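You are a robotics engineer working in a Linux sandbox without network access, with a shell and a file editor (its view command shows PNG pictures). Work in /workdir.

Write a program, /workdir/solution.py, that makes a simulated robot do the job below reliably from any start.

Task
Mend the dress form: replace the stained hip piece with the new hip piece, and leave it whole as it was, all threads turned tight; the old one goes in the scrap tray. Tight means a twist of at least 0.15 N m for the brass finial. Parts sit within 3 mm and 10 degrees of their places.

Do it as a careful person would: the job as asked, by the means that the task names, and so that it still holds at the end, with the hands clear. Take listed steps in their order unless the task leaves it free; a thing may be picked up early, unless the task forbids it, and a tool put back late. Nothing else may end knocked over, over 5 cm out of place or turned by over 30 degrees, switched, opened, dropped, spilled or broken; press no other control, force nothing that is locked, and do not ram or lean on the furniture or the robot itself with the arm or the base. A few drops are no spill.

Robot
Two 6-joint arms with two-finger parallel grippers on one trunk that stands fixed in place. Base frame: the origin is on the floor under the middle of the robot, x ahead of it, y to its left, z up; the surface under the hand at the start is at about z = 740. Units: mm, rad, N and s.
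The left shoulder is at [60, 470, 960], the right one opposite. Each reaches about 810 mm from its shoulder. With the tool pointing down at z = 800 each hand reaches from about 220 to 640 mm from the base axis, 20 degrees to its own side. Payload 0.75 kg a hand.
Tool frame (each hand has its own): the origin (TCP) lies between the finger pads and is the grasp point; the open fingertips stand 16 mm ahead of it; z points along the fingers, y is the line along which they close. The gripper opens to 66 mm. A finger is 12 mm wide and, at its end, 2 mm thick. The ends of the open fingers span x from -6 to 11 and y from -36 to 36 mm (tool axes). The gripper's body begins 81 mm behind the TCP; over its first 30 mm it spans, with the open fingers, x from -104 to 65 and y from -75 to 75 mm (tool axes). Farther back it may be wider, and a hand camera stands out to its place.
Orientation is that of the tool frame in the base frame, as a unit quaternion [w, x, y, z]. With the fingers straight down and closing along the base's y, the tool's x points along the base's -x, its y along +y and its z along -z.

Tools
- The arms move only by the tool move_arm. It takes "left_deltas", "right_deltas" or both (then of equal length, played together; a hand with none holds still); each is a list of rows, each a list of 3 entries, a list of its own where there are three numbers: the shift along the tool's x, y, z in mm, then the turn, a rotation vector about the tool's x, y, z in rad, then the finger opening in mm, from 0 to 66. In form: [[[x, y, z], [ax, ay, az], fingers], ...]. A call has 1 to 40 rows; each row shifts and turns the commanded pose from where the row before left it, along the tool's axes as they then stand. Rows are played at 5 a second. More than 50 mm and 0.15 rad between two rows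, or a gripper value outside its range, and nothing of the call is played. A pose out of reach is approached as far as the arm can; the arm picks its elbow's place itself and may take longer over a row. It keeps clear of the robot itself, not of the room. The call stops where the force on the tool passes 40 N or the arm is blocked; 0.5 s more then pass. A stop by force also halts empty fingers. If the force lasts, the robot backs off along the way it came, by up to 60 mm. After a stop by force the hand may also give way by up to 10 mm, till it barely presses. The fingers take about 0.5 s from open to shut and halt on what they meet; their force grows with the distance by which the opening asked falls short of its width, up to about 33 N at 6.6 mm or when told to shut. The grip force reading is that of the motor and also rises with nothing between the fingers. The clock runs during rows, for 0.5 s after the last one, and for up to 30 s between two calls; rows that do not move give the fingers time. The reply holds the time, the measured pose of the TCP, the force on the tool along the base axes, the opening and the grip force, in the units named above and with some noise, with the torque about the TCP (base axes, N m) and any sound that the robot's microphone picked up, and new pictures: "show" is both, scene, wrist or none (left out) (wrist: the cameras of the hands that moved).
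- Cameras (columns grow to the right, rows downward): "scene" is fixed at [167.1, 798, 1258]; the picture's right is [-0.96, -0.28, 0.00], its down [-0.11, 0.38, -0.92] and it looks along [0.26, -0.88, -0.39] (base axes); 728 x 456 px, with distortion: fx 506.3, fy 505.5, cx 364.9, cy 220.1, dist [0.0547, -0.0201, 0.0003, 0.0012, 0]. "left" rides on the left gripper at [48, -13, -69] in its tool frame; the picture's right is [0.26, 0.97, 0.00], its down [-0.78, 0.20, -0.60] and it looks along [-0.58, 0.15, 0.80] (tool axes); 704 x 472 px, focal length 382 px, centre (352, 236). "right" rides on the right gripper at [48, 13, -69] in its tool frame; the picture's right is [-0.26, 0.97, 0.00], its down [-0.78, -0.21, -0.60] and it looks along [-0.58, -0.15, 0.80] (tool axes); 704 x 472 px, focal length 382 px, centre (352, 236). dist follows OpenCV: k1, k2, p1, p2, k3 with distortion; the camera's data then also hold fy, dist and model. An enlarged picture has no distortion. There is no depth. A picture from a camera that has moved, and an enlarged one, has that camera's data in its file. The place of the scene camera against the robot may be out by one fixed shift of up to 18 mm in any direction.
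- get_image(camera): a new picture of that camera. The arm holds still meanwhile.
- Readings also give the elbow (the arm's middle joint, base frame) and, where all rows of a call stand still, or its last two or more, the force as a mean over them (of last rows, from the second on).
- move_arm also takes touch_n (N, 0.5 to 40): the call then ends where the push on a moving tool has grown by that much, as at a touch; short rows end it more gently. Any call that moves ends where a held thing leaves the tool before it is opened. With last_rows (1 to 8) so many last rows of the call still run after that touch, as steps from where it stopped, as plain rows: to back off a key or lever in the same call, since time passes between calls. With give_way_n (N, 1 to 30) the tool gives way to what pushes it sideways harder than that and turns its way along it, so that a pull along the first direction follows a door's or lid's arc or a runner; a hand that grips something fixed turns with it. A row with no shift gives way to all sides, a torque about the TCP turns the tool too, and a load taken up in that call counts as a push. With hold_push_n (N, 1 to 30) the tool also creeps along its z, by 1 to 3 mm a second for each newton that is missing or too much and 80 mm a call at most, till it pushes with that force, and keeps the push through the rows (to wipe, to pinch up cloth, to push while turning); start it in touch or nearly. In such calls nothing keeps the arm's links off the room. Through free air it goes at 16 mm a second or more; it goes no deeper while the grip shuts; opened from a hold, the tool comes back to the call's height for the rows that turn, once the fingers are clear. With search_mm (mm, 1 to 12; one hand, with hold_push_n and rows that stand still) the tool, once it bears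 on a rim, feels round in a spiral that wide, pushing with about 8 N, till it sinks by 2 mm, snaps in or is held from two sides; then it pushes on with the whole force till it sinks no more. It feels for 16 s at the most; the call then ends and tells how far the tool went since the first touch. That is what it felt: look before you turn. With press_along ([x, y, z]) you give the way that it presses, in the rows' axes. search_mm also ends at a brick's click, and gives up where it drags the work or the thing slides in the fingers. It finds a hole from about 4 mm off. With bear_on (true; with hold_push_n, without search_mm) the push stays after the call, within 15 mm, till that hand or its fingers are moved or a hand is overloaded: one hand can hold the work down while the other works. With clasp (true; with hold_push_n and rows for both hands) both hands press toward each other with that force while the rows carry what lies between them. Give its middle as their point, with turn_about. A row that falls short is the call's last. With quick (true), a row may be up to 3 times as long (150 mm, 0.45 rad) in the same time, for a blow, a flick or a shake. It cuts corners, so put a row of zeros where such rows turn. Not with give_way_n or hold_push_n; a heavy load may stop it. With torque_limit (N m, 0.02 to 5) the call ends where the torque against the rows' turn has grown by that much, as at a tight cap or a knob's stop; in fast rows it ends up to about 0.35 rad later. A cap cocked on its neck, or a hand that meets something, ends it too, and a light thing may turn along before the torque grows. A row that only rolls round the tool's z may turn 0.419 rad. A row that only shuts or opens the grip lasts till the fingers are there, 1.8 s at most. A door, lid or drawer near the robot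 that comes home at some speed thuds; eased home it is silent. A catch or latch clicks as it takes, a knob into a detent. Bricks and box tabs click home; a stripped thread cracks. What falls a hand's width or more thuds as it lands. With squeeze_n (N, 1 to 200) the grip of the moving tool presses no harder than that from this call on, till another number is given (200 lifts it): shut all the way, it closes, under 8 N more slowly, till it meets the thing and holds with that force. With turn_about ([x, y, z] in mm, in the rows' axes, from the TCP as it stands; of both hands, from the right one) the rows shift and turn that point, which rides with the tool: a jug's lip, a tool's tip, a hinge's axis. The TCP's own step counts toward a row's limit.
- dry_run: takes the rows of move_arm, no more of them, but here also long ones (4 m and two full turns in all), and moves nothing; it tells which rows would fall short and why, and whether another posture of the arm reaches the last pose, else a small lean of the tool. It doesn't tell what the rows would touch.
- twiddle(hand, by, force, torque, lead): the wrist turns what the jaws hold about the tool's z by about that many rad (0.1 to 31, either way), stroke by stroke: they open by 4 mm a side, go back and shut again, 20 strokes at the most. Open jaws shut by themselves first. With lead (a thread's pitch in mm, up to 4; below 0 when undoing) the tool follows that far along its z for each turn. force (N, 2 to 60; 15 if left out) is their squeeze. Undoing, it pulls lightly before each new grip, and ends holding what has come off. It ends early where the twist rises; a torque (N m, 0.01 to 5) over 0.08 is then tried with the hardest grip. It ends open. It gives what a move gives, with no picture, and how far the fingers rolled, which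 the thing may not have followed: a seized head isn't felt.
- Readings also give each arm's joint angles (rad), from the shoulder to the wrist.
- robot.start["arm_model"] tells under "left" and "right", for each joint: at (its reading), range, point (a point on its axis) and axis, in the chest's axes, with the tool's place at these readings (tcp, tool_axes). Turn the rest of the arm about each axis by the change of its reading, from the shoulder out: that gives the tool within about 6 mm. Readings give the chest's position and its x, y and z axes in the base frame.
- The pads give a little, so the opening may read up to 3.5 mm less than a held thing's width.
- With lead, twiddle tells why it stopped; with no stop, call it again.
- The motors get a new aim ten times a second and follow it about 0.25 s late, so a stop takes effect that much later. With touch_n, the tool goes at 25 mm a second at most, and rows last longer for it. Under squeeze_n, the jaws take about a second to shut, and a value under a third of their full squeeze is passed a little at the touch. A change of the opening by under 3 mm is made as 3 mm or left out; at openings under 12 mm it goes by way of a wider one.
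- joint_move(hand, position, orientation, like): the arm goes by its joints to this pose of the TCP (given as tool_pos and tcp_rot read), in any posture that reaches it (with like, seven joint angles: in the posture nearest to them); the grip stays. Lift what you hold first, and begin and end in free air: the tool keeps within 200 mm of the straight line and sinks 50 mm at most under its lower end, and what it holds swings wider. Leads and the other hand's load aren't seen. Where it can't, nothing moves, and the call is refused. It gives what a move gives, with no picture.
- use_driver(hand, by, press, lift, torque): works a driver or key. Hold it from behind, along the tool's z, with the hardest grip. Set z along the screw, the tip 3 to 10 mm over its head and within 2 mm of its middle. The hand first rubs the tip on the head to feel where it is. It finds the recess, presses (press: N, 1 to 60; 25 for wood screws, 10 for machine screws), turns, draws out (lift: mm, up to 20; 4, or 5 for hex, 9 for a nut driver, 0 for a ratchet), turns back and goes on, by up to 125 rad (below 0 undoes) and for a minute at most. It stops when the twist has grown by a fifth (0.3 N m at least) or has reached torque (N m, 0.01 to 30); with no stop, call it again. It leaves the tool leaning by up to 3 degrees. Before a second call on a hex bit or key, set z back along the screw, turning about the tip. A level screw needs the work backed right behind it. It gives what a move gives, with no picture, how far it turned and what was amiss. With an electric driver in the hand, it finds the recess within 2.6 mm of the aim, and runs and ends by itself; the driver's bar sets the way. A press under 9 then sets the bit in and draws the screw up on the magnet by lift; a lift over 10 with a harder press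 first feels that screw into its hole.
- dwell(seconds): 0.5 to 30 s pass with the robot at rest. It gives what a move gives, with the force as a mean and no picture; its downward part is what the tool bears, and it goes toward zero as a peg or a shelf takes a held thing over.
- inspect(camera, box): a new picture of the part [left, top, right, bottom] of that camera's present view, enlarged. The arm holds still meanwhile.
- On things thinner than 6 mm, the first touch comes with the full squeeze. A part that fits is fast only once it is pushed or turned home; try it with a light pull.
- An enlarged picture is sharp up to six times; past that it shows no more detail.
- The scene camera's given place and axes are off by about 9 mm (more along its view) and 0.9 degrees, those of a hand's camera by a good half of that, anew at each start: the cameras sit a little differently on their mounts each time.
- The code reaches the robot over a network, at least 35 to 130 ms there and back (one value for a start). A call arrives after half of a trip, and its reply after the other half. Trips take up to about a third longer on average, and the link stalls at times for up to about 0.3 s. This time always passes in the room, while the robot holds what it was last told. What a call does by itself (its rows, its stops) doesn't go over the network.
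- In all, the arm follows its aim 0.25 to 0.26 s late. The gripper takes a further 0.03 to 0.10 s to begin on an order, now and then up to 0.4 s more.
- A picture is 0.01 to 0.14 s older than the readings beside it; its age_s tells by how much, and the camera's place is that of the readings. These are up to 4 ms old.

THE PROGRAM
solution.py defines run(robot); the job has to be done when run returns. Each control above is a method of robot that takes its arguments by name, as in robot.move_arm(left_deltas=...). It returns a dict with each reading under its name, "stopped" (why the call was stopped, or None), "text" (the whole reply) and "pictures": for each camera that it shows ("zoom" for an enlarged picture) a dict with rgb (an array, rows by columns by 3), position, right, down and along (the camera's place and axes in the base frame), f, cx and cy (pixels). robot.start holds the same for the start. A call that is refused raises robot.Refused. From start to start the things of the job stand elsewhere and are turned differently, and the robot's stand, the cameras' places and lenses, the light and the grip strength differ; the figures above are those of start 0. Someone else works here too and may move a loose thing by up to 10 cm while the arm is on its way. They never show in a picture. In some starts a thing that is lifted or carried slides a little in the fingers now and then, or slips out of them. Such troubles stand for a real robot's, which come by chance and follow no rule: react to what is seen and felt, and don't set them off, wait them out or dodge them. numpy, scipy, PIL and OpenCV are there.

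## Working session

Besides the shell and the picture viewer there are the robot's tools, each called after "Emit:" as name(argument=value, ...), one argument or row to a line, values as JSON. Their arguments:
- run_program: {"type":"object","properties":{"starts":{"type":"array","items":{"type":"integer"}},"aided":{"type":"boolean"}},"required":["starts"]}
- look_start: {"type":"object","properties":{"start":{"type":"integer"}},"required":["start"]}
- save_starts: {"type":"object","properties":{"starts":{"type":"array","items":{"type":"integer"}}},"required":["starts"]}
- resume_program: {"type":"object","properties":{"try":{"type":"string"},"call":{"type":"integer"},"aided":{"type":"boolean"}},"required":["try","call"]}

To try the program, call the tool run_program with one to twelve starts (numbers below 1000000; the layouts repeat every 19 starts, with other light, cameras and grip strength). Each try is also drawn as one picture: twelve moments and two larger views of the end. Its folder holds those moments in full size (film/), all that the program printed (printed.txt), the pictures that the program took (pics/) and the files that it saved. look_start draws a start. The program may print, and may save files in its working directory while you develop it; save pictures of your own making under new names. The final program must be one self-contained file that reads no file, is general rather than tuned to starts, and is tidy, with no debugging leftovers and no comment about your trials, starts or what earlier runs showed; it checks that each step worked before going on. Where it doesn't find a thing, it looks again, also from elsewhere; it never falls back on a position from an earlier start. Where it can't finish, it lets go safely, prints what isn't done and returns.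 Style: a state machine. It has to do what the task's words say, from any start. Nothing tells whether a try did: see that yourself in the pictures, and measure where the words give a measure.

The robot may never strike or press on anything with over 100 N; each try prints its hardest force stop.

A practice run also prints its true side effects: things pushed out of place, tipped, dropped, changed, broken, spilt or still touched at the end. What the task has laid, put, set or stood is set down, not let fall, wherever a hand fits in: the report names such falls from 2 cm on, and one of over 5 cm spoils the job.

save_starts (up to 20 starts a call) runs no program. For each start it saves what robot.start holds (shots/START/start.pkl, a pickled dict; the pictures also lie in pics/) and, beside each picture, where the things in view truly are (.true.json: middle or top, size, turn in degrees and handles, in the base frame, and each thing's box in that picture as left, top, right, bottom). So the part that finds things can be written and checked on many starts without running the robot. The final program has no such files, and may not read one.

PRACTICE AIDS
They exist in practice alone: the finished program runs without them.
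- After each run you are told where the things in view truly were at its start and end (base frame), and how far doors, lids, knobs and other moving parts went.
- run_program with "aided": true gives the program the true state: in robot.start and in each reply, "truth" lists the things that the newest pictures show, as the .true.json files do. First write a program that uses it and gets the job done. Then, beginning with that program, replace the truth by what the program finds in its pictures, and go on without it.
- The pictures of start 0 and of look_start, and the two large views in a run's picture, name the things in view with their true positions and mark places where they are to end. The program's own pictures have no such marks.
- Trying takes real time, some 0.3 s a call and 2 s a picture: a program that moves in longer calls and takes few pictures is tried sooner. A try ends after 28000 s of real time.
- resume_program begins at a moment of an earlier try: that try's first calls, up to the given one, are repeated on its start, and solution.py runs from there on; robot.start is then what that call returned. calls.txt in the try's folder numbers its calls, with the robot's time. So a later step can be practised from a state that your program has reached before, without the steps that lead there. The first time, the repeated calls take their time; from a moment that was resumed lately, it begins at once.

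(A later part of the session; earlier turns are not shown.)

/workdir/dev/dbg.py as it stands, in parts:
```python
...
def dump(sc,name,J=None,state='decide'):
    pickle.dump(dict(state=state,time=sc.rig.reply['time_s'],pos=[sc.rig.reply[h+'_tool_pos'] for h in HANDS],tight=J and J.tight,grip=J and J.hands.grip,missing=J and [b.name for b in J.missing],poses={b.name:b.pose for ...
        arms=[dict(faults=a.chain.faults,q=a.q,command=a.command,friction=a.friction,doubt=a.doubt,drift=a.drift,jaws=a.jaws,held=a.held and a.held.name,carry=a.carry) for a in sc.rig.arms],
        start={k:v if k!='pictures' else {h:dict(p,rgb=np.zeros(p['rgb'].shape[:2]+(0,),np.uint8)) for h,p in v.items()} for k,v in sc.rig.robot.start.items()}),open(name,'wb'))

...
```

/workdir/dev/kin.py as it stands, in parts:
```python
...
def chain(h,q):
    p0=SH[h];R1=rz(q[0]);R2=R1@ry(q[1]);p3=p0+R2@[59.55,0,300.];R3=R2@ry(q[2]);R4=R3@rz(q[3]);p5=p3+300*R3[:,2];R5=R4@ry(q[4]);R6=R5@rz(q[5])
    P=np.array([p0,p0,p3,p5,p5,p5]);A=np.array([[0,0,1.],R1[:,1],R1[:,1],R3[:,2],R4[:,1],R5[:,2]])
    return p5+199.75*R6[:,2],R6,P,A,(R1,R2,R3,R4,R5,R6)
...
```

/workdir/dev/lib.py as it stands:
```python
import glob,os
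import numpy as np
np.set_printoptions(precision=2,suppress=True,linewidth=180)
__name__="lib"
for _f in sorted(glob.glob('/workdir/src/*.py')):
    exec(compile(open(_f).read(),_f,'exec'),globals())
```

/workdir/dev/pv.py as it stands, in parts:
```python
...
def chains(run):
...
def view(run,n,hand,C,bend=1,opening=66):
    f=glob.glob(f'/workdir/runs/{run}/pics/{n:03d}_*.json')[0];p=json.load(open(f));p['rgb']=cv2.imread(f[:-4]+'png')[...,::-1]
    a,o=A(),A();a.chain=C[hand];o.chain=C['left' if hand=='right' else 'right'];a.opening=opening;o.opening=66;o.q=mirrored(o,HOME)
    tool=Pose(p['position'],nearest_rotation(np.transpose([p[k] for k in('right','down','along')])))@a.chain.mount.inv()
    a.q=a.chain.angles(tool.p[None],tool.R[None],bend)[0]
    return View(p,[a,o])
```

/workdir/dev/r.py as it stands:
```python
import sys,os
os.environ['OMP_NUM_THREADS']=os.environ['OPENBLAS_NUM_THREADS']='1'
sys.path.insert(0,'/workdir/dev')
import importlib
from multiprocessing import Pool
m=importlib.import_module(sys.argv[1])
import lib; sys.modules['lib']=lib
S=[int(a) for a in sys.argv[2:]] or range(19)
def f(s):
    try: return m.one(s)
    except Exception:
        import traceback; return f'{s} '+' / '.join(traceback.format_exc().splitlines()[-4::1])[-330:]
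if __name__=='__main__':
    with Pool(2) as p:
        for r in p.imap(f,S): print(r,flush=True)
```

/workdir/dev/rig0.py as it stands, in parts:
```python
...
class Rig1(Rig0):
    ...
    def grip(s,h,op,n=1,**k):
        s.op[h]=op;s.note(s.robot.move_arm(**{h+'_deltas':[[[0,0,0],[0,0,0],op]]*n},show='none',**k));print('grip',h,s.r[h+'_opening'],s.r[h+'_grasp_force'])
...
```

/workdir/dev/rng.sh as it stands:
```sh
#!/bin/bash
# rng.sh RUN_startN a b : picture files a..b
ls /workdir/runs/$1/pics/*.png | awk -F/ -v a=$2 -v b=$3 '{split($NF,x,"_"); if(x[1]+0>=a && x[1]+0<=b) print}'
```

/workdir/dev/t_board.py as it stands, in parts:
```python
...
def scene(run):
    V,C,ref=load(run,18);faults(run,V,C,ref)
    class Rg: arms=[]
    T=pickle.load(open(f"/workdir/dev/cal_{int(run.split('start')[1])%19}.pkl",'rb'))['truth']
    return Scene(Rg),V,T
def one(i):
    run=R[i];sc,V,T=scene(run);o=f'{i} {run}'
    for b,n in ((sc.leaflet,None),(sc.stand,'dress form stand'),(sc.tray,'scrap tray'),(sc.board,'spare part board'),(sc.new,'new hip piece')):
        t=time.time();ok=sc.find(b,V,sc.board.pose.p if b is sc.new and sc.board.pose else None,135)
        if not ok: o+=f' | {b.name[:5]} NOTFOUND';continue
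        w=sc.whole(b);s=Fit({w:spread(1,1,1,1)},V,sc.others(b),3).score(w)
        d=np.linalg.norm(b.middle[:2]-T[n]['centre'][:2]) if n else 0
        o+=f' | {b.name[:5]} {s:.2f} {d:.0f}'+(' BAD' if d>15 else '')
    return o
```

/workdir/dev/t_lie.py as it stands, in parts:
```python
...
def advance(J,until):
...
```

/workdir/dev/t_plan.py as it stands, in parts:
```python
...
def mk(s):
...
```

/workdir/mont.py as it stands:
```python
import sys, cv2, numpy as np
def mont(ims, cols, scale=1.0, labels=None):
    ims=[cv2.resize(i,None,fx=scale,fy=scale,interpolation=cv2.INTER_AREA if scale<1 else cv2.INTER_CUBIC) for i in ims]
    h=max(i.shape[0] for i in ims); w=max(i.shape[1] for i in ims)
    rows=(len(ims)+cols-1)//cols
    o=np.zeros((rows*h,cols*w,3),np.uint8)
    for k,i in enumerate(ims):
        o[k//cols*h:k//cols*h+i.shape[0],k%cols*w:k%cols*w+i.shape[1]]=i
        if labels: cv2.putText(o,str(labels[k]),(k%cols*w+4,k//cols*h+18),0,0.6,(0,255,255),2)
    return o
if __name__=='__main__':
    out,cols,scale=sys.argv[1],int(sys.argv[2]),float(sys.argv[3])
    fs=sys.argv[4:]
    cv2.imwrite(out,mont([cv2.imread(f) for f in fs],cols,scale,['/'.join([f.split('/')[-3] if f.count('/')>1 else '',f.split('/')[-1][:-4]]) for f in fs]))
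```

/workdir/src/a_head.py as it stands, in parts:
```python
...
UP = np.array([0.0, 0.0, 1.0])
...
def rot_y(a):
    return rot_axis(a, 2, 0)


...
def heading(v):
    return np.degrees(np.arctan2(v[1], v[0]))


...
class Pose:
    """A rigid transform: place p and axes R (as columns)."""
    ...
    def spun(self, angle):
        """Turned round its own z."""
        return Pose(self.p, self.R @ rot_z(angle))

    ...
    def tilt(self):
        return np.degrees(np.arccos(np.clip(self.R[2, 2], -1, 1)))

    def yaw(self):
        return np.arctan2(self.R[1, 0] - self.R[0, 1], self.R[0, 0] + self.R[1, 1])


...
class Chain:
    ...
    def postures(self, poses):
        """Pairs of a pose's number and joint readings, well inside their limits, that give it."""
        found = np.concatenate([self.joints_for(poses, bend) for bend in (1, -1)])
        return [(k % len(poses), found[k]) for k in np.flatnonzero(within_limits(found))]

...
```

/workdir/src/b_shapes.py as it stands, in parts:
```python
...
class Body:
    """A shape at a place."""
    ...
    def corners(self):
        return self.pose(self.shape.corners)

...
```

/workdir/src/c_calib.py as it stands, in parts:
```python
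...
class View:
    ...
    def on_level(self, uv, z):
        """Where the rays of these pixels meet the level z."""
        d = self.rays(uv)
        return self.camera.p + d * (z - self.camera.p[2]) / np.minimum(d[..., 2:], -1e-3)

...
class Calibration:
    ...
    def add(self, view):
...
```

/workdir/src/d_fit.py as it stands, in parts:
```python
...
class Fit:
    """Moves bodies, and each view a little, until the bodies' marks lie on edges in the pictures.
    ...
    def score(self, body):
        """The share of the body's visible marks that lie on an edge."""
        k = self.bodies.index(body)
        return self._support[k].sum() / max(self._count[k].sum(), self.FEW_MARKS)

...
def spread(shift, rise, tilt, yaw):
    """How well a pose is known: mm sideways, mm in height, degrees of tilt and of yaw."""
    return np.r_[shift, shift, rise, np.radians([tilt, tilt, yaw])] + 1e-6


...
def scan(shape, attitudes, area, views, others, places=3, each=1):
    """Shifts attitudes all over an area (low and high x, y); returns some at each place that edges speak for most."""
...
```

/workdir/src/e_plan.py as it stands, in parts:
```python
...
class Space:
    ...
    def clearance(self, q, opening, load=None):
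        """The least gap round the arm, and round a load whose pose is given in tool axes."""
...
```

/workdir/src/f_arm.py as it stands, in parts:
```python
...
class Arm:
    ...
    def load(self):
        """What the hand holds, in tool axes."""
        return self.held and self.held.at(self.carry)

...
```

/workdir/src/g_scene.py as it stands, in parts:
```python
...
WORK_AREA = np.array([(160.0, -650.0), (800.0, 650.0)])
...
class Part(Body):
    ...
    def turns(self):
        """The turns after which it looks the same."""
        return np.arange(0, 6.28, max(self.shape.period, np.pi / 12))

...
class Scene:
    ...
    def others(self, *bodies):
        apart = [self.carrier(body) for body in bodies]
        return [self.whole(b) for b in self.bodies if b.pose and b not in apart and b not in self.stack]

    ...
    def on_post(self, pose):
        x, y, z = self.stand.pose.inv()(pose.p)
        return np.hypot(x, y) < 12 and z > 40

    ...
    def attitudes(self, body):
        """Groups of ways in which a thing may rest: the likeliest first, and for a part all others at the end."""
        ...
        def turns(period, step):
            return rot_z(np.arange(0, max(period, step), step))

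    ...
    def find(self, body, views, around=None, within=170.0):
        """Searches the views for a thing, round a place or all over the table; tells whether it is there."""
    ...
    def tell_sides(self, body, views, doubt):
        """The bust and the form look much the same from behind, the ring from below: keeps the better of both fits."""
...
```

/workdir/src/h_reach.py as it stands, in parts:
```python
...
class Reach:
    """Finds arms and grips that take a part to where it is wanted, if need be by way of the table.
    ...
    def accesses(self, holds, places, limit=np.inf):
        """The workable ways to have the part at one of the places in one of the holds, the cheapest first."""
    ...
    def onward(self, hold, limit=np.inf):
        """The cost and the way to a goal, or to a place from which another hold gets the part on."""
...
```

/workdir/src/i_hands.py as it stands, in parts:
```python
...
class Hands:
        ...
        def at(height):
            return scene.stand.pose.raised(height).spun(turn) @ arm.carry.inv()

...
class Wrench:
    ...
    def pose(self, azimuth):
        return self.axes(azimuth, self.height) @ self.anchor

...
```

```bash
cd /workdir/dev; time python3 r.py t_board $(seq 0 73)
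```

```text
0 031_start0 | leafl 0.75 0 | stand 0.58 1 | scrap 0.58 1 | spare 0.76 1 | new h 0.62 1
1 031_start1 | leafl 0.82 0 | stand 0.56 2 | scrap 0.64 5 | spare 0.72 3 | new h 0.58 3
2 031_start16 | leafl 0.69 0 | stand 0.50 1 | scrap 0.55 3 | spare 0.65 1 | new h 0.47 2
3 031_start17 | leafl 0.78 0 | stand 0.57 10 | scrap 0.56 6 | spare 0.64 14 | new h 0.55 13
4 031_start18 | leafl 0.76 0 | stand 0.53 4 | scrap 0.54 4 | spare 0.66 4 | new h 0.45 3
5 031_start4 | leafl 0.76 0 | stand 0.57 9 | scrap 0.51 4 | spare 0.73 13 | new h 0.64 12
6 031_start5 | leafl 0.72 0 | stand 0.53 1 | scrap 0.53 3 | spare 0.72 3 | new h 0.49 2
7 031_start9 | leafl 0.68 0 | stand 0.52 3 | scrap 0.52 2 | spare 0.65 1 | new h 0.45 2
8 032_start12 | leafl 0.73 0 | stand 0.47 1 | scrap 0.57 5 | spare 0.57 0 | new h 0.46 1
9 032_start17 | leafl 0.77 0 | stand 0.57 9 | scrap 0.58 6 | spare 0.64 13 | new h 0.56 12
10 032_start18 | leafl 0.76 0 | stand 0.54 4 | scrap 0.55 4 | spare 0.66 4 | new h 0.45 3
11 032_start2 | leafl 0.78 0 | stand 0.53 3 | scrap 0.53 4 | spare 0.61 5 | new h 0.48 4
12 032_start3 | leafl 0.76 0 | stand 0.50 5 | scrap 0.58 5 | spare 0.61 5 | new h 0.49 6
13 032_start4 | leafl 0.78 0 | stand 0.55 8 | scrap 0.51 5 | spare 0.73 12 | new h 0.64 12
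14 032_start6 | leafl 0.72 0 | stand 0.53 11 | scrap 0.51 13 | spare 0.64 10 | new h 0.58 11
15 032_start9 | leafl 0.69 0 | stand 0.52 3 | scrap 0.52 2 | spare 0.65 1 | new h 0.45 2
16 033_start12 | leafl 0.74 0 | stand 0.47 2 | scrap 0.56 6 | spare 0.58 0 | new h 0.46 1
17 033_start17 | leafl 0.79 0 | stand 0.57 9 | scrap 0.57 6 | spare 0.64 13 | new h 0.56 12
18 033_start2 | leafl 0.78 0 | stand 0.53 3 | scrap 0.56 3 | spare 0.61 5 | new h 0.48 4
19 033_start3 | leafl 0.73 0 | stand 0.52 5 | scrap 0.57 5 | spare 0.61 4 | new h 0.49 5
20 033_start4 | leafl 0.78 0 | stand 0.56 8 | scrap 0.52 4 | spare 0.73 12 | new h 0.64 11
21 033_start6 | leafl 0.73 0 | stand 0.53 9 | scrap 0.53 11 | spare 0.62 9 | new h 0.58 10
22 033_start7 | leafl 0.72 0 | stand 0.53 3 | scrap 0.60 3 | spare 0.69 4 | new h 0.43 4
23 033_start8 | leafl 0.76 0 | stand 0.52 4 | scrap 0.57 4 | spare 0.65 5 | new h 0.49 5
24 034_start10 | leafl 0.75 0 | stand 0.55 5 | scrap 0.54 5 | spare 0.65 7 | new h 0.53 6
25 034_start11 | leafl 0.82 0 | stand 0.56 5 | scrap 0.57 7 | spare 0.73 5 | new h 0.51 5
26 034_start13 | leafl 0.77 0 | stand 0.60 8 | scrap 0.56 6 | spare 0.74 11 | new h 0.59 12
27 034_start14 | leafl 0.79 0 | stand 0.58 4 | scrap 0.58 3 | spare 0.67 4 | new h 0.58 3
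28 034_start15 | leafl 0.82 0 | stand 0.59 4 | scrap 0.57 4 | spare 0.71 5 | new h 0.62 5
Still running in the background as job /tmp/bash_jobs.1000/14df0caffb4b (pid 5233).
```

```bash
cat /tmp/bash_jobs.1000/14df0caffb4b/stdout | tail -n +29; cat /tmp/bash_jobs.1000/14df0caffb4b/rc; cd /workdir; cmp solution.py snap/solution_038.py && echo same
```

```text
28 034_start15 | leafl 0.82 0 | stand 0.59 4 | scrap 0.57 4 | spare 0.71 5 | new h 0.62 5
29 034_start16 | leafl 0.69 0 | stand 0.50 1 | scrap 0.56 3 | spare 0.65 1 | new h 0.47 2
30 034_start17 | leafl 0.78 0 | stand 0.58 9 | scrap 0.57 6 | spare 0.65 13 | new h 0.56 12
31 034_start18 | leafl 0.76 0 | stand 0.53 4 | scrap 0.54 4 | spare 0.66 4 | new h 0.45 2
32 035_start19 | leafl 0.69 0 | stand 0.55 2 | scrap 0.58 2 | spare 0.71 2 | new h 0.55 2
33 035_start20 | leafl 0.80 0 | stand 0.55 2 | scrap 0.63 5 | spare 0.70 2 | new h 0.48 2
34 035_start21 | leafl 0.77 0 | stand 0.56 4 | scrap 0.55 6 | spare 0.65 6 | new h 0.57 5
35 035_start22 | leafl 0.73 0 | stand 0.51 5 | scrap 0.56 5 | spare 0.58 6 | new h 0.46 7
36 035_start23 | leafl 0.75 0 | stand 0.50 7 | scrap 0.55 3 | spare 0.67 10 | new h 0.48 10
37 035_start24 | leafl 0.71 0 | stand 0.54 2 | scrap 0.55 1 | spare 0.69 5 | new h 0.46 3
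38 035_start25 | leafl 0.76 0 | stand 0.50 10 | scrap 0.54 12 | spare 0.58 10 | new h 0.46 10
39 035_start26 | leafl 0.79 0 | stand 0.59 3 | scrap 0.63 3 | spare 0.76 4 | new h 0.54 4
40 035_start27 | leafl 0.77 0 | stand 0.60 4 | scrap 0.56 3 | spare 0.67 5 | new h 0.59 5
41 035_start28 | leafl 0.66 0 | stand 0.50 3 | scrap 0.52 2 | spare 0.64 1 | new h 0.42 2
42 035_start29 | leafl 0.76 0 | stand 0.52 4 | scrap 0.52 4 | spare 0.63 5 | new h 0.53 5
43 035_start30 | leafl 0.75 0 | stand 0.53 4 | scrap 0.56 7 | spare 0.71 4 | new h 0.46 4
44 036_start0 | leafl 0.75 0 | stand 0.58 1 | scrap 0.58 2 | spare 0.76 0 | new h 0.61 1
45 036_start1 | leafl 0.82 0 | stand 0.56 3 | scrap 0.63 5 | spare 0.72 3 | new h 0.58 3
46 036_start11 | leafl 0.82 0 | stand 0.57 5 | scrap 0.58 7 | spare 0.73 4 | new h 0.51 4
47 036_start13 | leafl 0.77 0 | stand 0.59 8 | scrap 0.56 6 | spare 0.74 11 | new h 0.58 12
48 036_start2 | leafl 0.79 0 | stand 0.51 4 | scrap 0.53 5 | spare 0.62 5 | new h 0.48 4
49 036_start3 | leafl 0.76 0 | stand 0.50 5 | scrap 0.56 5 | spare 0.62 5 | new h 0.48 6
50 036_start4 | leafl 0.77 0 | stand 0.57 7 | scrap 0.51 3 | spare 0.74 11 | new h 0.64 11
51 036_start5 | leafl 0.72 0 | stand 0.53 2 | scrap 0.54 3 | spare 0.72 3 | new h 0.49 2
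52 036_start6 | leafl 0.73 0 | stand 0.53 9 | scrap 0.54 11 | spare 0.64 9 | new h 0.59 9
53 036_start9 | leafl 0.69 0 | stand 0.53 3 | scrap 0.52 2 | spare 0.65 1 | new h 0.46 2
54 037_start31 | leafl 0.78 0 | stand 0.60 1 | scrap 0.57 5 | spare 0.65 1 | new h 0.62 1
55 037_start32 | leafl 0.79 0 | stand 0.63 8 | scrap 0.55 6 | spare 0.74 11 | new h 0.62 12
56 037_start33 | leafl 0.71 0 | stand 0.53 3 | scrap 0.61 1 | spare 0.62 4 | new h 0.47 3
57 037_start34 | leafl 0.78 0 | stand 0.56 3 | scrap 0.55 4 | spare 0.68 5 | new h 0.56 4
58 037_start35 | leafl 0.78 0 | stand 0.55 1 | scrap 0.56 3 | spare 0.71 1 | new h 0.51 2
59 037_start36 | leafl 0.70 0 | stand 0.43 9 | scrap 0.50 5 | spare 0.50 14 | new h 0.42 12
60 037_start37 | leafl 0.78 0 | stand 0.58 5 | scrap 0.62 5 | spare 0.70 5 | new h 0.49 4
61 037_start38 | leafl 0.67 0 | stand 0.50 2 | scrap 0.56 3 | spare 0.63 0 | new h 0.48 1
62 037_start39 | leafl 0.75 0 | stand 0.48 2 | scrap 0.61 5 | spare 0.69 2 | new h 0.53 2
63 037_start40 | leafl 0.83 0 | stand 0.60 3 | scrap 0.59 3 | spare 0.66 4 | new h 0.57 3
64 038_start41 | leafl 0.79 0 | stand 0.54 4 | scrap 0.57 4 | spare 0.66 5 | new h 0.54 6
65 038_start42 | leafl 0.77 0 | stand 0.56 7 | scrap 0.57 3 | spare 0.73 11 | new h 0.58 11
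66 038_start43 | leafl 0.79 0 | stand 0.59 0 | scrap 0.60 3 | spare 0.72 3 | new h 0.59 2
67 038_start44 | leafl 0.79 0 | stand 0.59 9 | scrap 0.56 11 | spare 0.67 10 | new h 0.61 10
68 038_start45 | leafl 0.77 0 | stand 0.56 4 | scrap 0.60 3 | spare 0.76 4 | new h 0.52 4
69 038_start46 | leafl 0.81 0 | stand 0.61 3 | scrap 0.59 3 | spare 0.67 5 | new h 0.59 5
70 038_start47 | leafl 0.75 0 | stand 0.56 3 | scrap 0.56 2 | spare 0.35 515 BAD | new h NOTFOUND
71 038_start48 | leafl 0.75 0 | stand 0.58 5 | scrap 0.57 4 | spare 0.66 6 | new h 0.57 6
72 038_start49 | leafl 0.77 0 | stand 0.52 5 | scrap 0.54 7 | spare 0.70 4 | new h 0.47 4
73 038_start50 | leafl 0.72 0 | stand 0.46 2 | scrap 0.59 5 | spare 0.55 1 | new h 0.45 1
0
same
```

```bash
cd /workdir/dev; cat dv.py | head -60; python3 - <<'E'
import sys; sys.path.insert(0,'/workdir/dev')
from t_board import *
sc,V,T=scene('038_start47')
for b in (sc.leaflet,sc.stand,sc.tray): sc.find(b,V)
b=sc.board;others=sc.others(b)
print(T['spare part board'])
att=sc.attitudes(b)[0];print(len(att))
tall=[o for o in others if o not in (sc.tray,sc.board)]
for p in scan(b.shape,att,WORK_AREA,V,tall,places=8):
    g=Body('b',b.shape,p);f=Fit({g:spread(10,2,0,10)},V,others,np.clip(b.shape.radius/8,6,25))
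    print(p.p,np.degrees(p.yaw()),f.score(g),f.pose(g).p,np.degrees(f.pose(g).yaw()))
E
```

```text
"offline helpers"
import sys; sys.path.insert(0,'/workdir/dev');sys.path.insert(0,'/workdir')
from lib import *
import pickle,glob,time
from mont import mont
def ld(r,chains=None):
    D=pickle.load(open(glob.glob(f'/workdir/runs/{r}_*/log.pkl')[0],'rb'));V=D['views']
    for v in V:
        v._tones={}
        if isinstance(getattr(v,'other',None),Pose): v.other=None
        if chains: v.chain=chains['left' if v.chain.side>0 else 'right']
        v.update()
    return V
def draw(v,bodies,others=(),z=2,crop=True,cam=None,size=700):
    w=v if cam is None else cam
    S=[Sighting(b,w,[o for o in list(bodies)+list(others) if o is not b],1.0) for b in bodies]
    uv=np.concatenate([s.uv for s in S])
    lo,hi=np.zeros(2),v.size.astype(float)
    if crop and len(uv):
        c=(uv.min(0)+uv.max(0))/2;h=(uv.max(0)-uv.min(0)).max()/2*1.12+8;lo,hi=c-h,c+h
    z=size/(hi-lo).max()
    M=np.array([[-z,0,z*hi[0]],[0,-z,z*hi[1]]])
    im=cv2.warpAffine(v.image.rgb[...,::-1].copy(),M,tuple(np.int32((hi-lo)*z+0.01)),flags=cv2.INTER_CUBIC)
    im=(255*(im/255.)**0.8).astype(np.uint8)
    for b,s in zip(bodies,S):
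        votes=s.pull(b.pose,w.camera,0.2)[4]
        for u,k in zip(s.uv,votes):
            p=(M@np.r_[u,1]*16).astype(int);cv2.circle(im,tuple(p),24,(0,255,0) if k>0.4 else (0,0,255),-1,cv2.LINE_AA,4)
    return im
def show(ims,cols,scale=1.0,labels=None,out='/workdir/v/a.jpg'): cv2.imwrite(out,mont(ims,cols,scale,labels))
def tpose(v,name):
    t=[t for t in v.truth if name in t['name']][0];c=t['centre'];return Pose([c[0],c[1],t['foot_top_z'][0]],rot_z(np.radians(t['yaw'])))
{'name': 'spare part board', 'centre': [339.0, 386.0, 746.0], 'size': [150.0, 160.0, 12.0], 'yaw': -77.0, 'tilt': 0, 'foot_top_z': [740.0, 752.0]}
18
[ 369.66 -130.84  740.  ] 166.94789671926696 0.3311834771572013 [ 367.65 -127.72  735.77] 169.79667279905334
```

```bash
cd /workdir/dev; ls ../runs/038_start43/pics | tail -30 | tr '\n' ' '; tail -60 ../runs/038_start43/calls.txt | cut -c1-150; python3 ../mont.py ../v/a.jpg 3 0.7 $(./rng.sh 038_start43 226 245)
```

```text
334_zoom.json 334_zoom.png 346_left.json 346_left.png 347_zoom.json 347_zoom.png 352_zoom.json 352_zoom.png 354_zoom.json 354_zoom.png 356_zoom.json 356_zoom.png 359_zoom.json 359_zoom.png 362_zoom.json 362_zoom.png 363_left.json 363_left.png 364_zoom.json 364_zoom.png 365_left.json 365_left.png 366_zoom.json 366_zoom.png 373_zoom.json 373_zoom.png 383_left.json 383_left.png 384_zoom.json 384_zoom.png 285 709.3 s move_arm
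286 709.4 s inspect
287 716.5 s move_arm
288 716.6 s inspect
289 718.5 s move_arm
290 719.6 s move_arm
291 720.8 s move_arm
292 722.0 s move_arm
293 723.2 s move_arm
294 723.2 s inspect
295 725.8 s move_arm
296 728.4 s move_arm
297 731.3 s move_arm
298 734.3 s move_arm
299 737.5 s move_arm
300 739.9 s move_arm
301 741.5 s move_arm
302 742.2 s move_arm
303 743.2 s move_arm
304 746.2 s move_arm
305 748.6 s move_arm
306 748.7 s inspect
307 756.6 s move_arm
308 765.3 s move_arm
309 766.1 s move_arm
310 766.2 s inspect
311 768.0 s move_arm
312 768.1 s inspect
313 771.1 s move_arm
314 771.2 s inspect
315 772.6 s move_arm
316 775.8 s move_arm
317 775.8 s inspect
318 784.5 s move_arm
319 790.1 s move_arm
320 790.2 s inspect
321 794.9 s move_arm
322 794.9 s inspect
323 802.0 s move_arm
324 802.1 s inspect
325 804.2 s move_arm
326 805.4 s move_arm
327 806.6 s move_arm
328 807.8 s move_arm
329 809.1 s move_arm
330 809.2 s inspect
331 811.2 s move_arm
332 813.8 s move_arm
333 816.8 s move_arm
334 819.8 s move_arm
335 821.2 s move_arm
336 822.7 s move_arm
337 823.5 s move_arm
338 824.5 s move_arm
339 827.5 s move_arm
340 829.5 s move_arm
341 829.6 s inspect
342 832.4 s move_arm
343 841.3 s move_arm
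344 847.6 s move_arm
```

View /workdir/v/a.jpg

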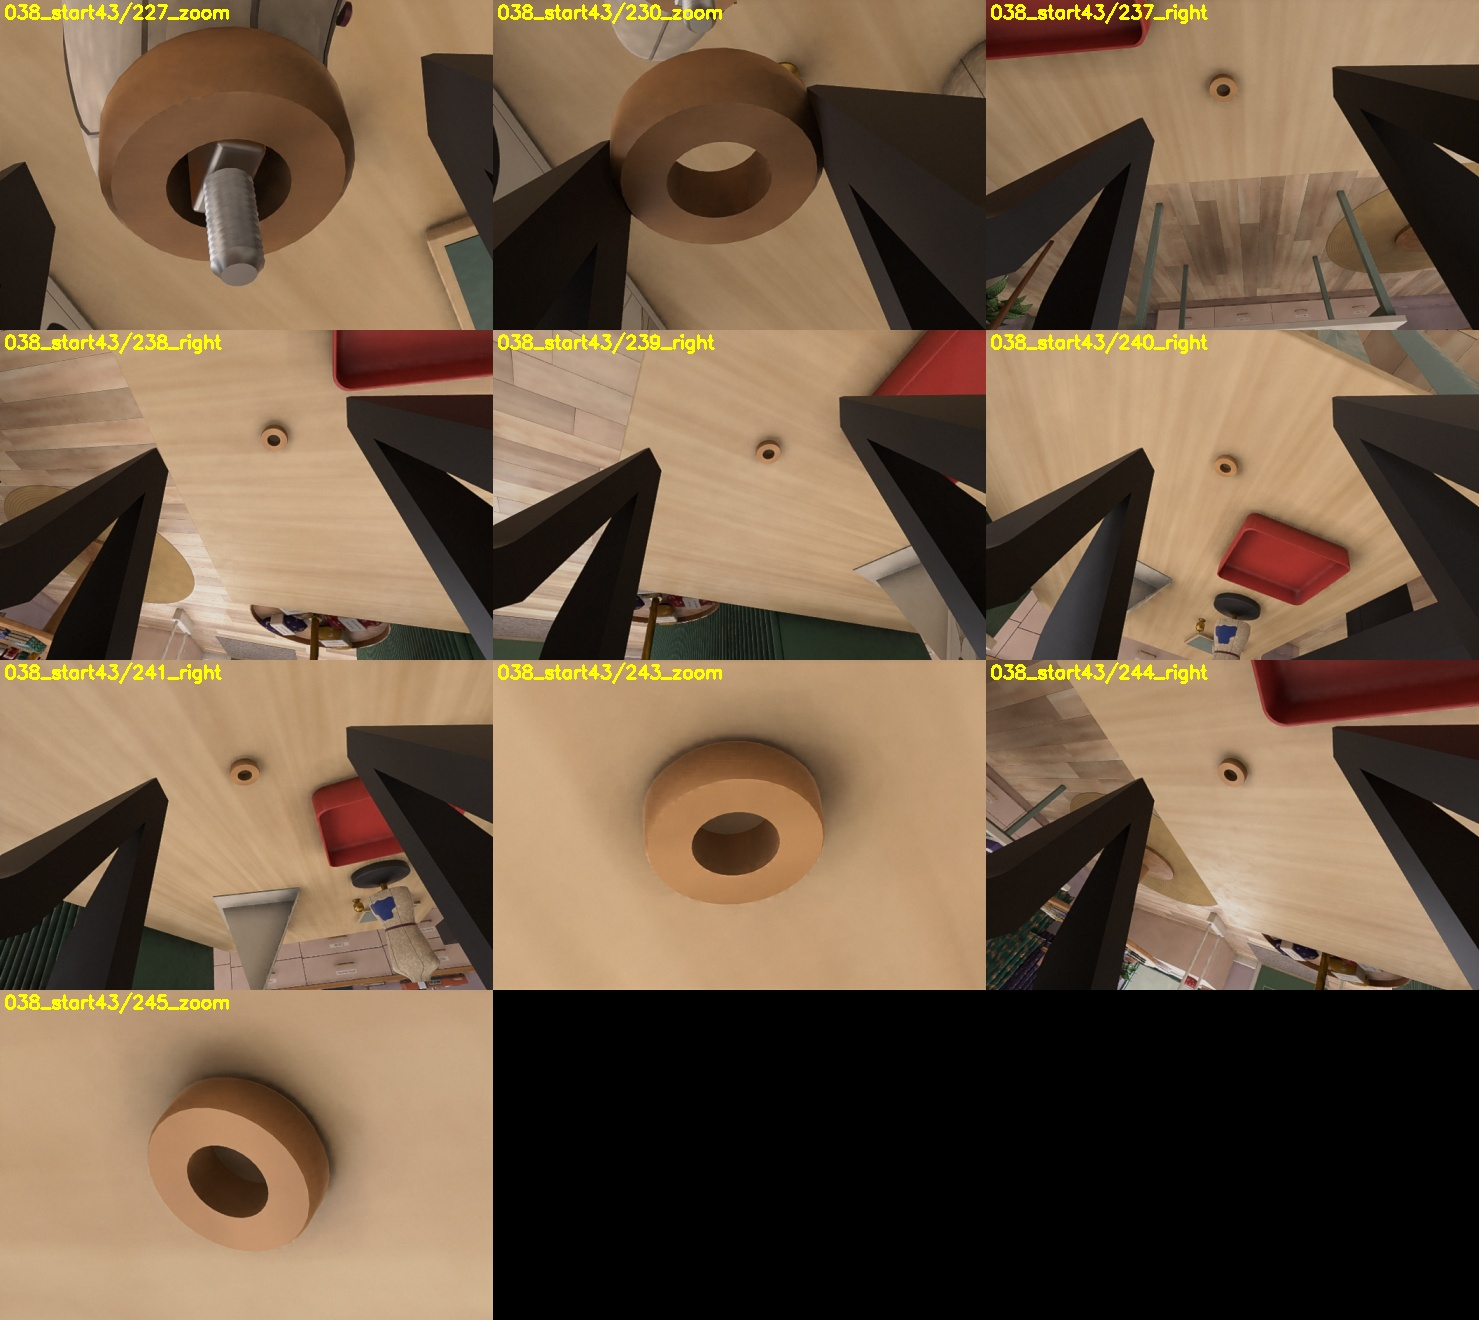

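```bash
cd /workdir/dev; cat > t_43.py <<'E'
from pv import *
import t_plan
run='038_start43';C=chains(run)
V=[view(run,n,'right',C) for n in (243,245)]
J=t_plan.mk(43%19);sc=J.scene
for a in J.rig.arms: a.chain.faults=C[a.hand].faults
sc.stack.pop(sc.finial);sc.stack.pop(sc.ring);sc.finial.pose=Pose([330,150,740])
W=[view(run,n,'right',C) for n in (237,238,239)]
sc.ring.pose=None
print(sc.find(sc.ring,W,W[0].on_level(np.array([330.,125]),745)),sc.ring.pose.p,sc.ring.pose.tilt())
print(sc.find(sc.ring,V,sc.ring.middle,16),sc.ring.pose.p,sc.ring.pose.tilt())
whole=sc.ring
for guess in (whole.at(whole.pose), whole.at(whole.pose @ Pose(10*UP,rot_y(np.pi)))):
    fit=Fit({guess:spread(3,3,4,4)},V,sc.others(whole),3.2);print(fit.score(guess),fit.pose(guess).p,fit.pose(guess).tilt())
sc.tell_sides(sc.ring,V,spread(3,3,4,4));print(sc.ring.pose.p,sc.ring.pose.tilt(),sc.stand.pose.p,sc.table_top,sc.ring.corners[:,2].min())
pickle.dump(sc.ring.pose,open('/workdir/dev/ring43.pkl','wb'))
E
python3 t_43.py
```

```text
True [ 547.84 -380.28  739.74] 5.269342472370867
True [ 547.91 -380.08  749.93] 177.91013052759286
0.5403784624330906 [ 547.49 -380.16  750.62] 177.4874307229042
0.4123688806707393 [ 548.65 -379.86  739.75] 3.6197705188598803
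[ 547.57 -380.14  750.47] 177.58558450486262 [395.   8. 740.] (array([ 194.41, -547.64]), array([969.86, 680.72])) 739.9121208394641
```

```bash
cd /workdir/dev; cat > t_43b.py <<'E'
from t_lie import *
J=mk(43%19);sc=J.scene
sc.stack.pop(sc.finial);sc.finial.pose=Pose([330,150,740])
print(advance(J,lambda J:J.part is sc.ring and not sc.on_post(sc.old.pose)))
sc.ring.pose=pickle.load(open('/workdir/dev/ring43.pkl','rb'))
R=Reach(sc,sc.ring);part=sc.ring
seen=set()
for a in R.accesses(R.holds,[(part.pose.spun(t),0.0) for t in part.turns()]):
    if (a.arm,a.grip) not in seen:
        seen.add((a.arm,a.grip));print(a.arm.hand,a.grip.dip,a.cost,heading((a.place@a.grip.pose).R[:,2]),R.onward((a.arm,a.grip)))
print(seen)
for arm,g in R.holds:
    ps=arm.chain.postures([part.pose.spun(t)@g.pose for t in part.turns()])
    print(arm.hand,g.dip,len(ps),[round(R.spaces[arm].clearance(q,g.opening),1) for k,q in ps])
E
python3 t_43b.py; cat ../runs/037_start37/printed.txt
```

```text
 r72>S r38>S r33>T l60>S r47>P r38>P
right -48 1355.798266771784 -99.66059310839405 (np.float64(3895.632612362382), <lib.Access object at 0x7fc199de0ed0>)
{(<lib.Arm object at 0x7fc19a964a50>, <lib.Grip object at 0x7fc19aae4350>)}
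left 90 0 []
left 72 0 []
left 62 0 []
left 33 0 []
left 50 0 []
left 15 0 []
left -5 0 []
left -25 0 []
left -48 0 []
right 90 0 []
right 72 0 []
right 62 0 []
right 33 0 []
right 50 0 []
right 15 0 []
right -5 11 [np.float64(-112.7), np.float64(-113.1), np.float64(-113.3), np.float64(-113.2), np.float64(-113.2), np.float64(-112.9), np.float64(-112.3), np.float64(-111.3), np.float64(-112.7), np.float64(-113.1), np.float64(-111.3)]
right -25 21 [np.float64(-67.9), np.float64(-68.5), np.float64(-68.8), np.float64(-68.7), np.float64(-68.7), np.float64(-68.2), np.float64(-67.3), np.float64(-66.1), np.float64(-64.7), np.float64(-63.1), np.float64(-65.6), np.float64(-66.9), np.float64(-67.9), np.float64(-68.5), np.float64(-68.8), np.float64(-67.3), np.float64(-66.1), np.float64(-64.7), np.float64(-63.1), np.float64(-65.6), np.float64(-66.9)]
right -48 31 [np.float64(-6.8), np.float64(-7.5), np.float64(-7.8), np.float64(-7.8), np.float64(-7.7), np.float64(-7.2), np.float64(-21.6), np.float64(-14.4), np.float64(-14.8), np.float64(-18.7), np.float64(0.1), np.float64(1.1), np.float64(-0.9), np.float64(-2.6), np.float64(-4.3), np.float64(-5.7), np.float64(-6.8), np.float64(-7.5), np.float64(-7.8), np.float64(-7.8), np.float64(-7.2), np.float64(-21.6), np.float64(-14.4), np.float64(-14.8), np.float64(-18.7), np.float64(0.1), np.float64(1.1), np.float64(-0.9), np.float64(-2.6), np.float64(-4.3), np.float64(-5.7)]
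PUT: the right arm stopped in row 35 (right hand): the held thing left the tool; the commanded pose is now the measured one
TAKE: the stained hip piece is not where it was
PUT: the neck ring is not where it was
The finial is tightened to 0.29 N m.
The dress form is mended and the stained hip piece is in the scrap tray.
```

```bash
cd /workdir
for s in 42 45 50; do echo "== $s"; cat runs/038_start$s/printed.txt | cut -c1-140; tail -1 runs/038_start$s/calls.txt; ls runs/038_start$s/pics | grep -v zoom | grep png | tr '\n' ' ' | sed 's/.png//g' | cut -c200-; echo; done
```

```text
== 42
PUT: the neck ring is not where it was
The finial is tightened to 0.23 N m.
The dress form is mended and the stained hip piece is in the scrap tray.
600 1279.3 s move_arm
034_left 035_left 038_right 040_right 041_right 043_right 044_right 225_right 226_right 227_right 228_right 229_right 232_right 265_left 294_right 297_right 312_right 329_left 331_left 350_left 369_left 372_left 391_left 408_right 412_right 428_right 432_right 636_right 639_right 641_right 646_left 648_left 

== 45
PUT: the right arm stopped in row 22 (right hand): the held thing left the tool; the commanded pose is now the measured one
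PUT: the right arm stopped in row 13 (right hand): the held thing left the tool; the commanded pose is now the measured one
TAKE: the new hip piece is not where it was
PUT: the right arm stopped in row 8 (right hand): the held thing left the tool; the commanded pose is now the measured one
The finial is tightened to 0.25 N m.
The dress form is mended and the stained hip piece is in the scrap tray.
631 1427.8 s move_arm
034_left 035_left 039_right 040_right 042_right 043_right 047_left 176_right 177_right 178_right 179_right 181_right 183_right 199_left 201_left 202_left 203_left 204_left 206_left 246_left 282_left 283_left 285_left 286_left 287_left 289_left 322_right 324_right 344_right 360_right 362_right 378_right 397_left 398_left 399_left 400_left 401_left 403_left 420_left 422_left 439_left 459_left 461_left 472_left 475_left 673_left 677_right 679_right 681_right 683_right 

== 50
PUT: the scrap tray is not where it was
PUT: the scrap tray has moved
PUT: the bust piece is not where it was
The finial is tightened to 0.23 N m.
The dress form is mended and the stained hip piece is in the scrap tray.
602 1323.9 s move_arm
034_left 035_left 038_right 039_right 041_right 042_right 044_right 237_left 243_left 244_left 245_left 246_left 247_left 249_left 255_left 260_left 288_right 290_right 310_right 330_left 334_left 347_left 350_left 380_left 398_right 400_right 412_right 431_right 433_right 452_right 455_right 641_right 644_right 646_right 649_left 651_left 
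```

View /workdir/runs/038_start50/film.png

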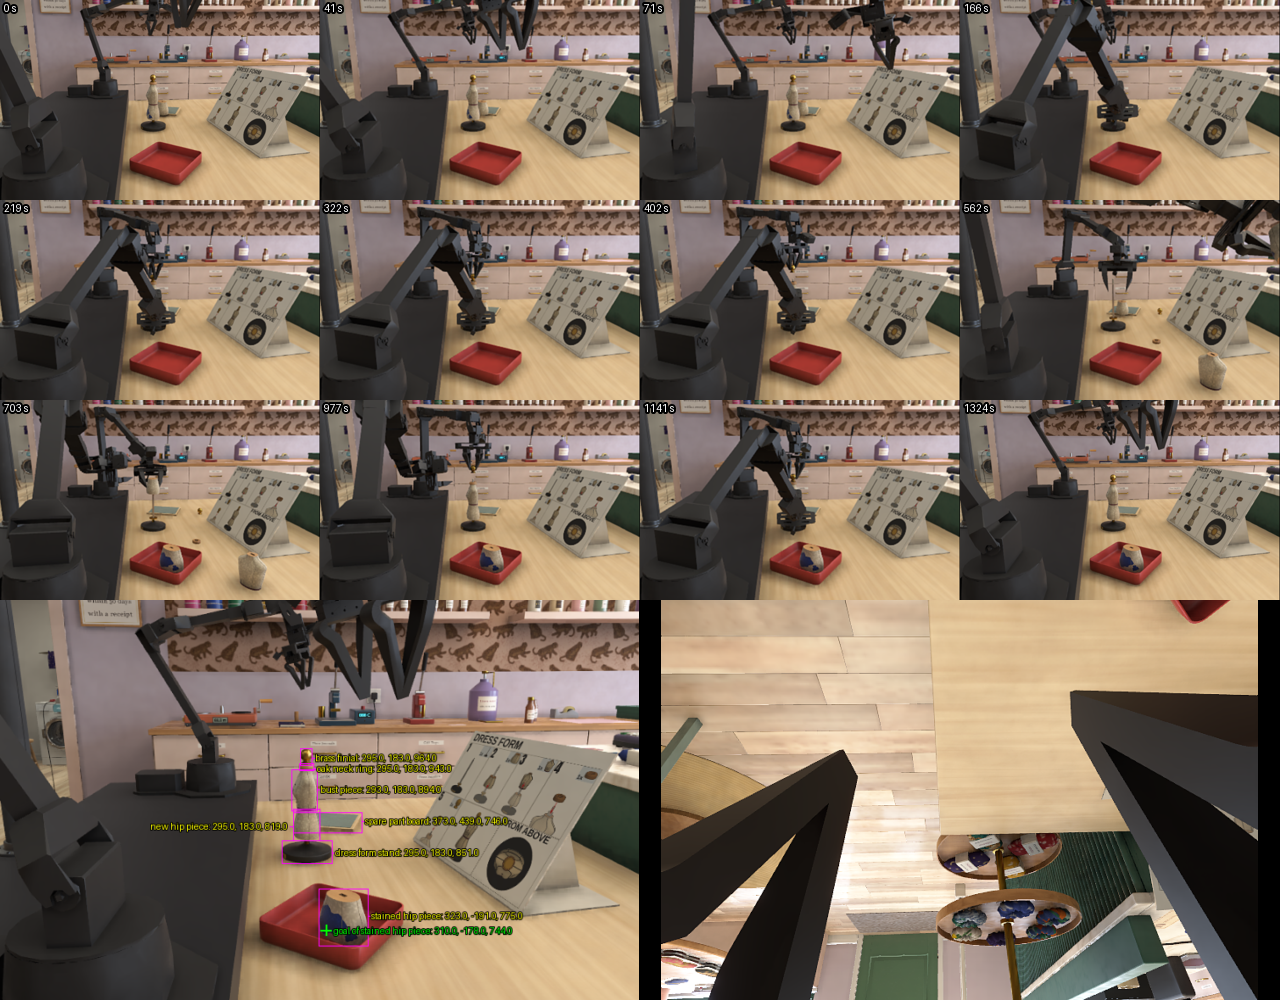

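```bash
cd /workdir; python3 mont.py v/a.jpg 5 0.5 $(dev/rng.sh 038_start50 235 262) $(dev/rng.sh 038_start50 326 352); python3 mont.py v/b.jpg 5 0.5 $(dev/rng.sh 038_start42 210 236)
```

```text
(no output)
```

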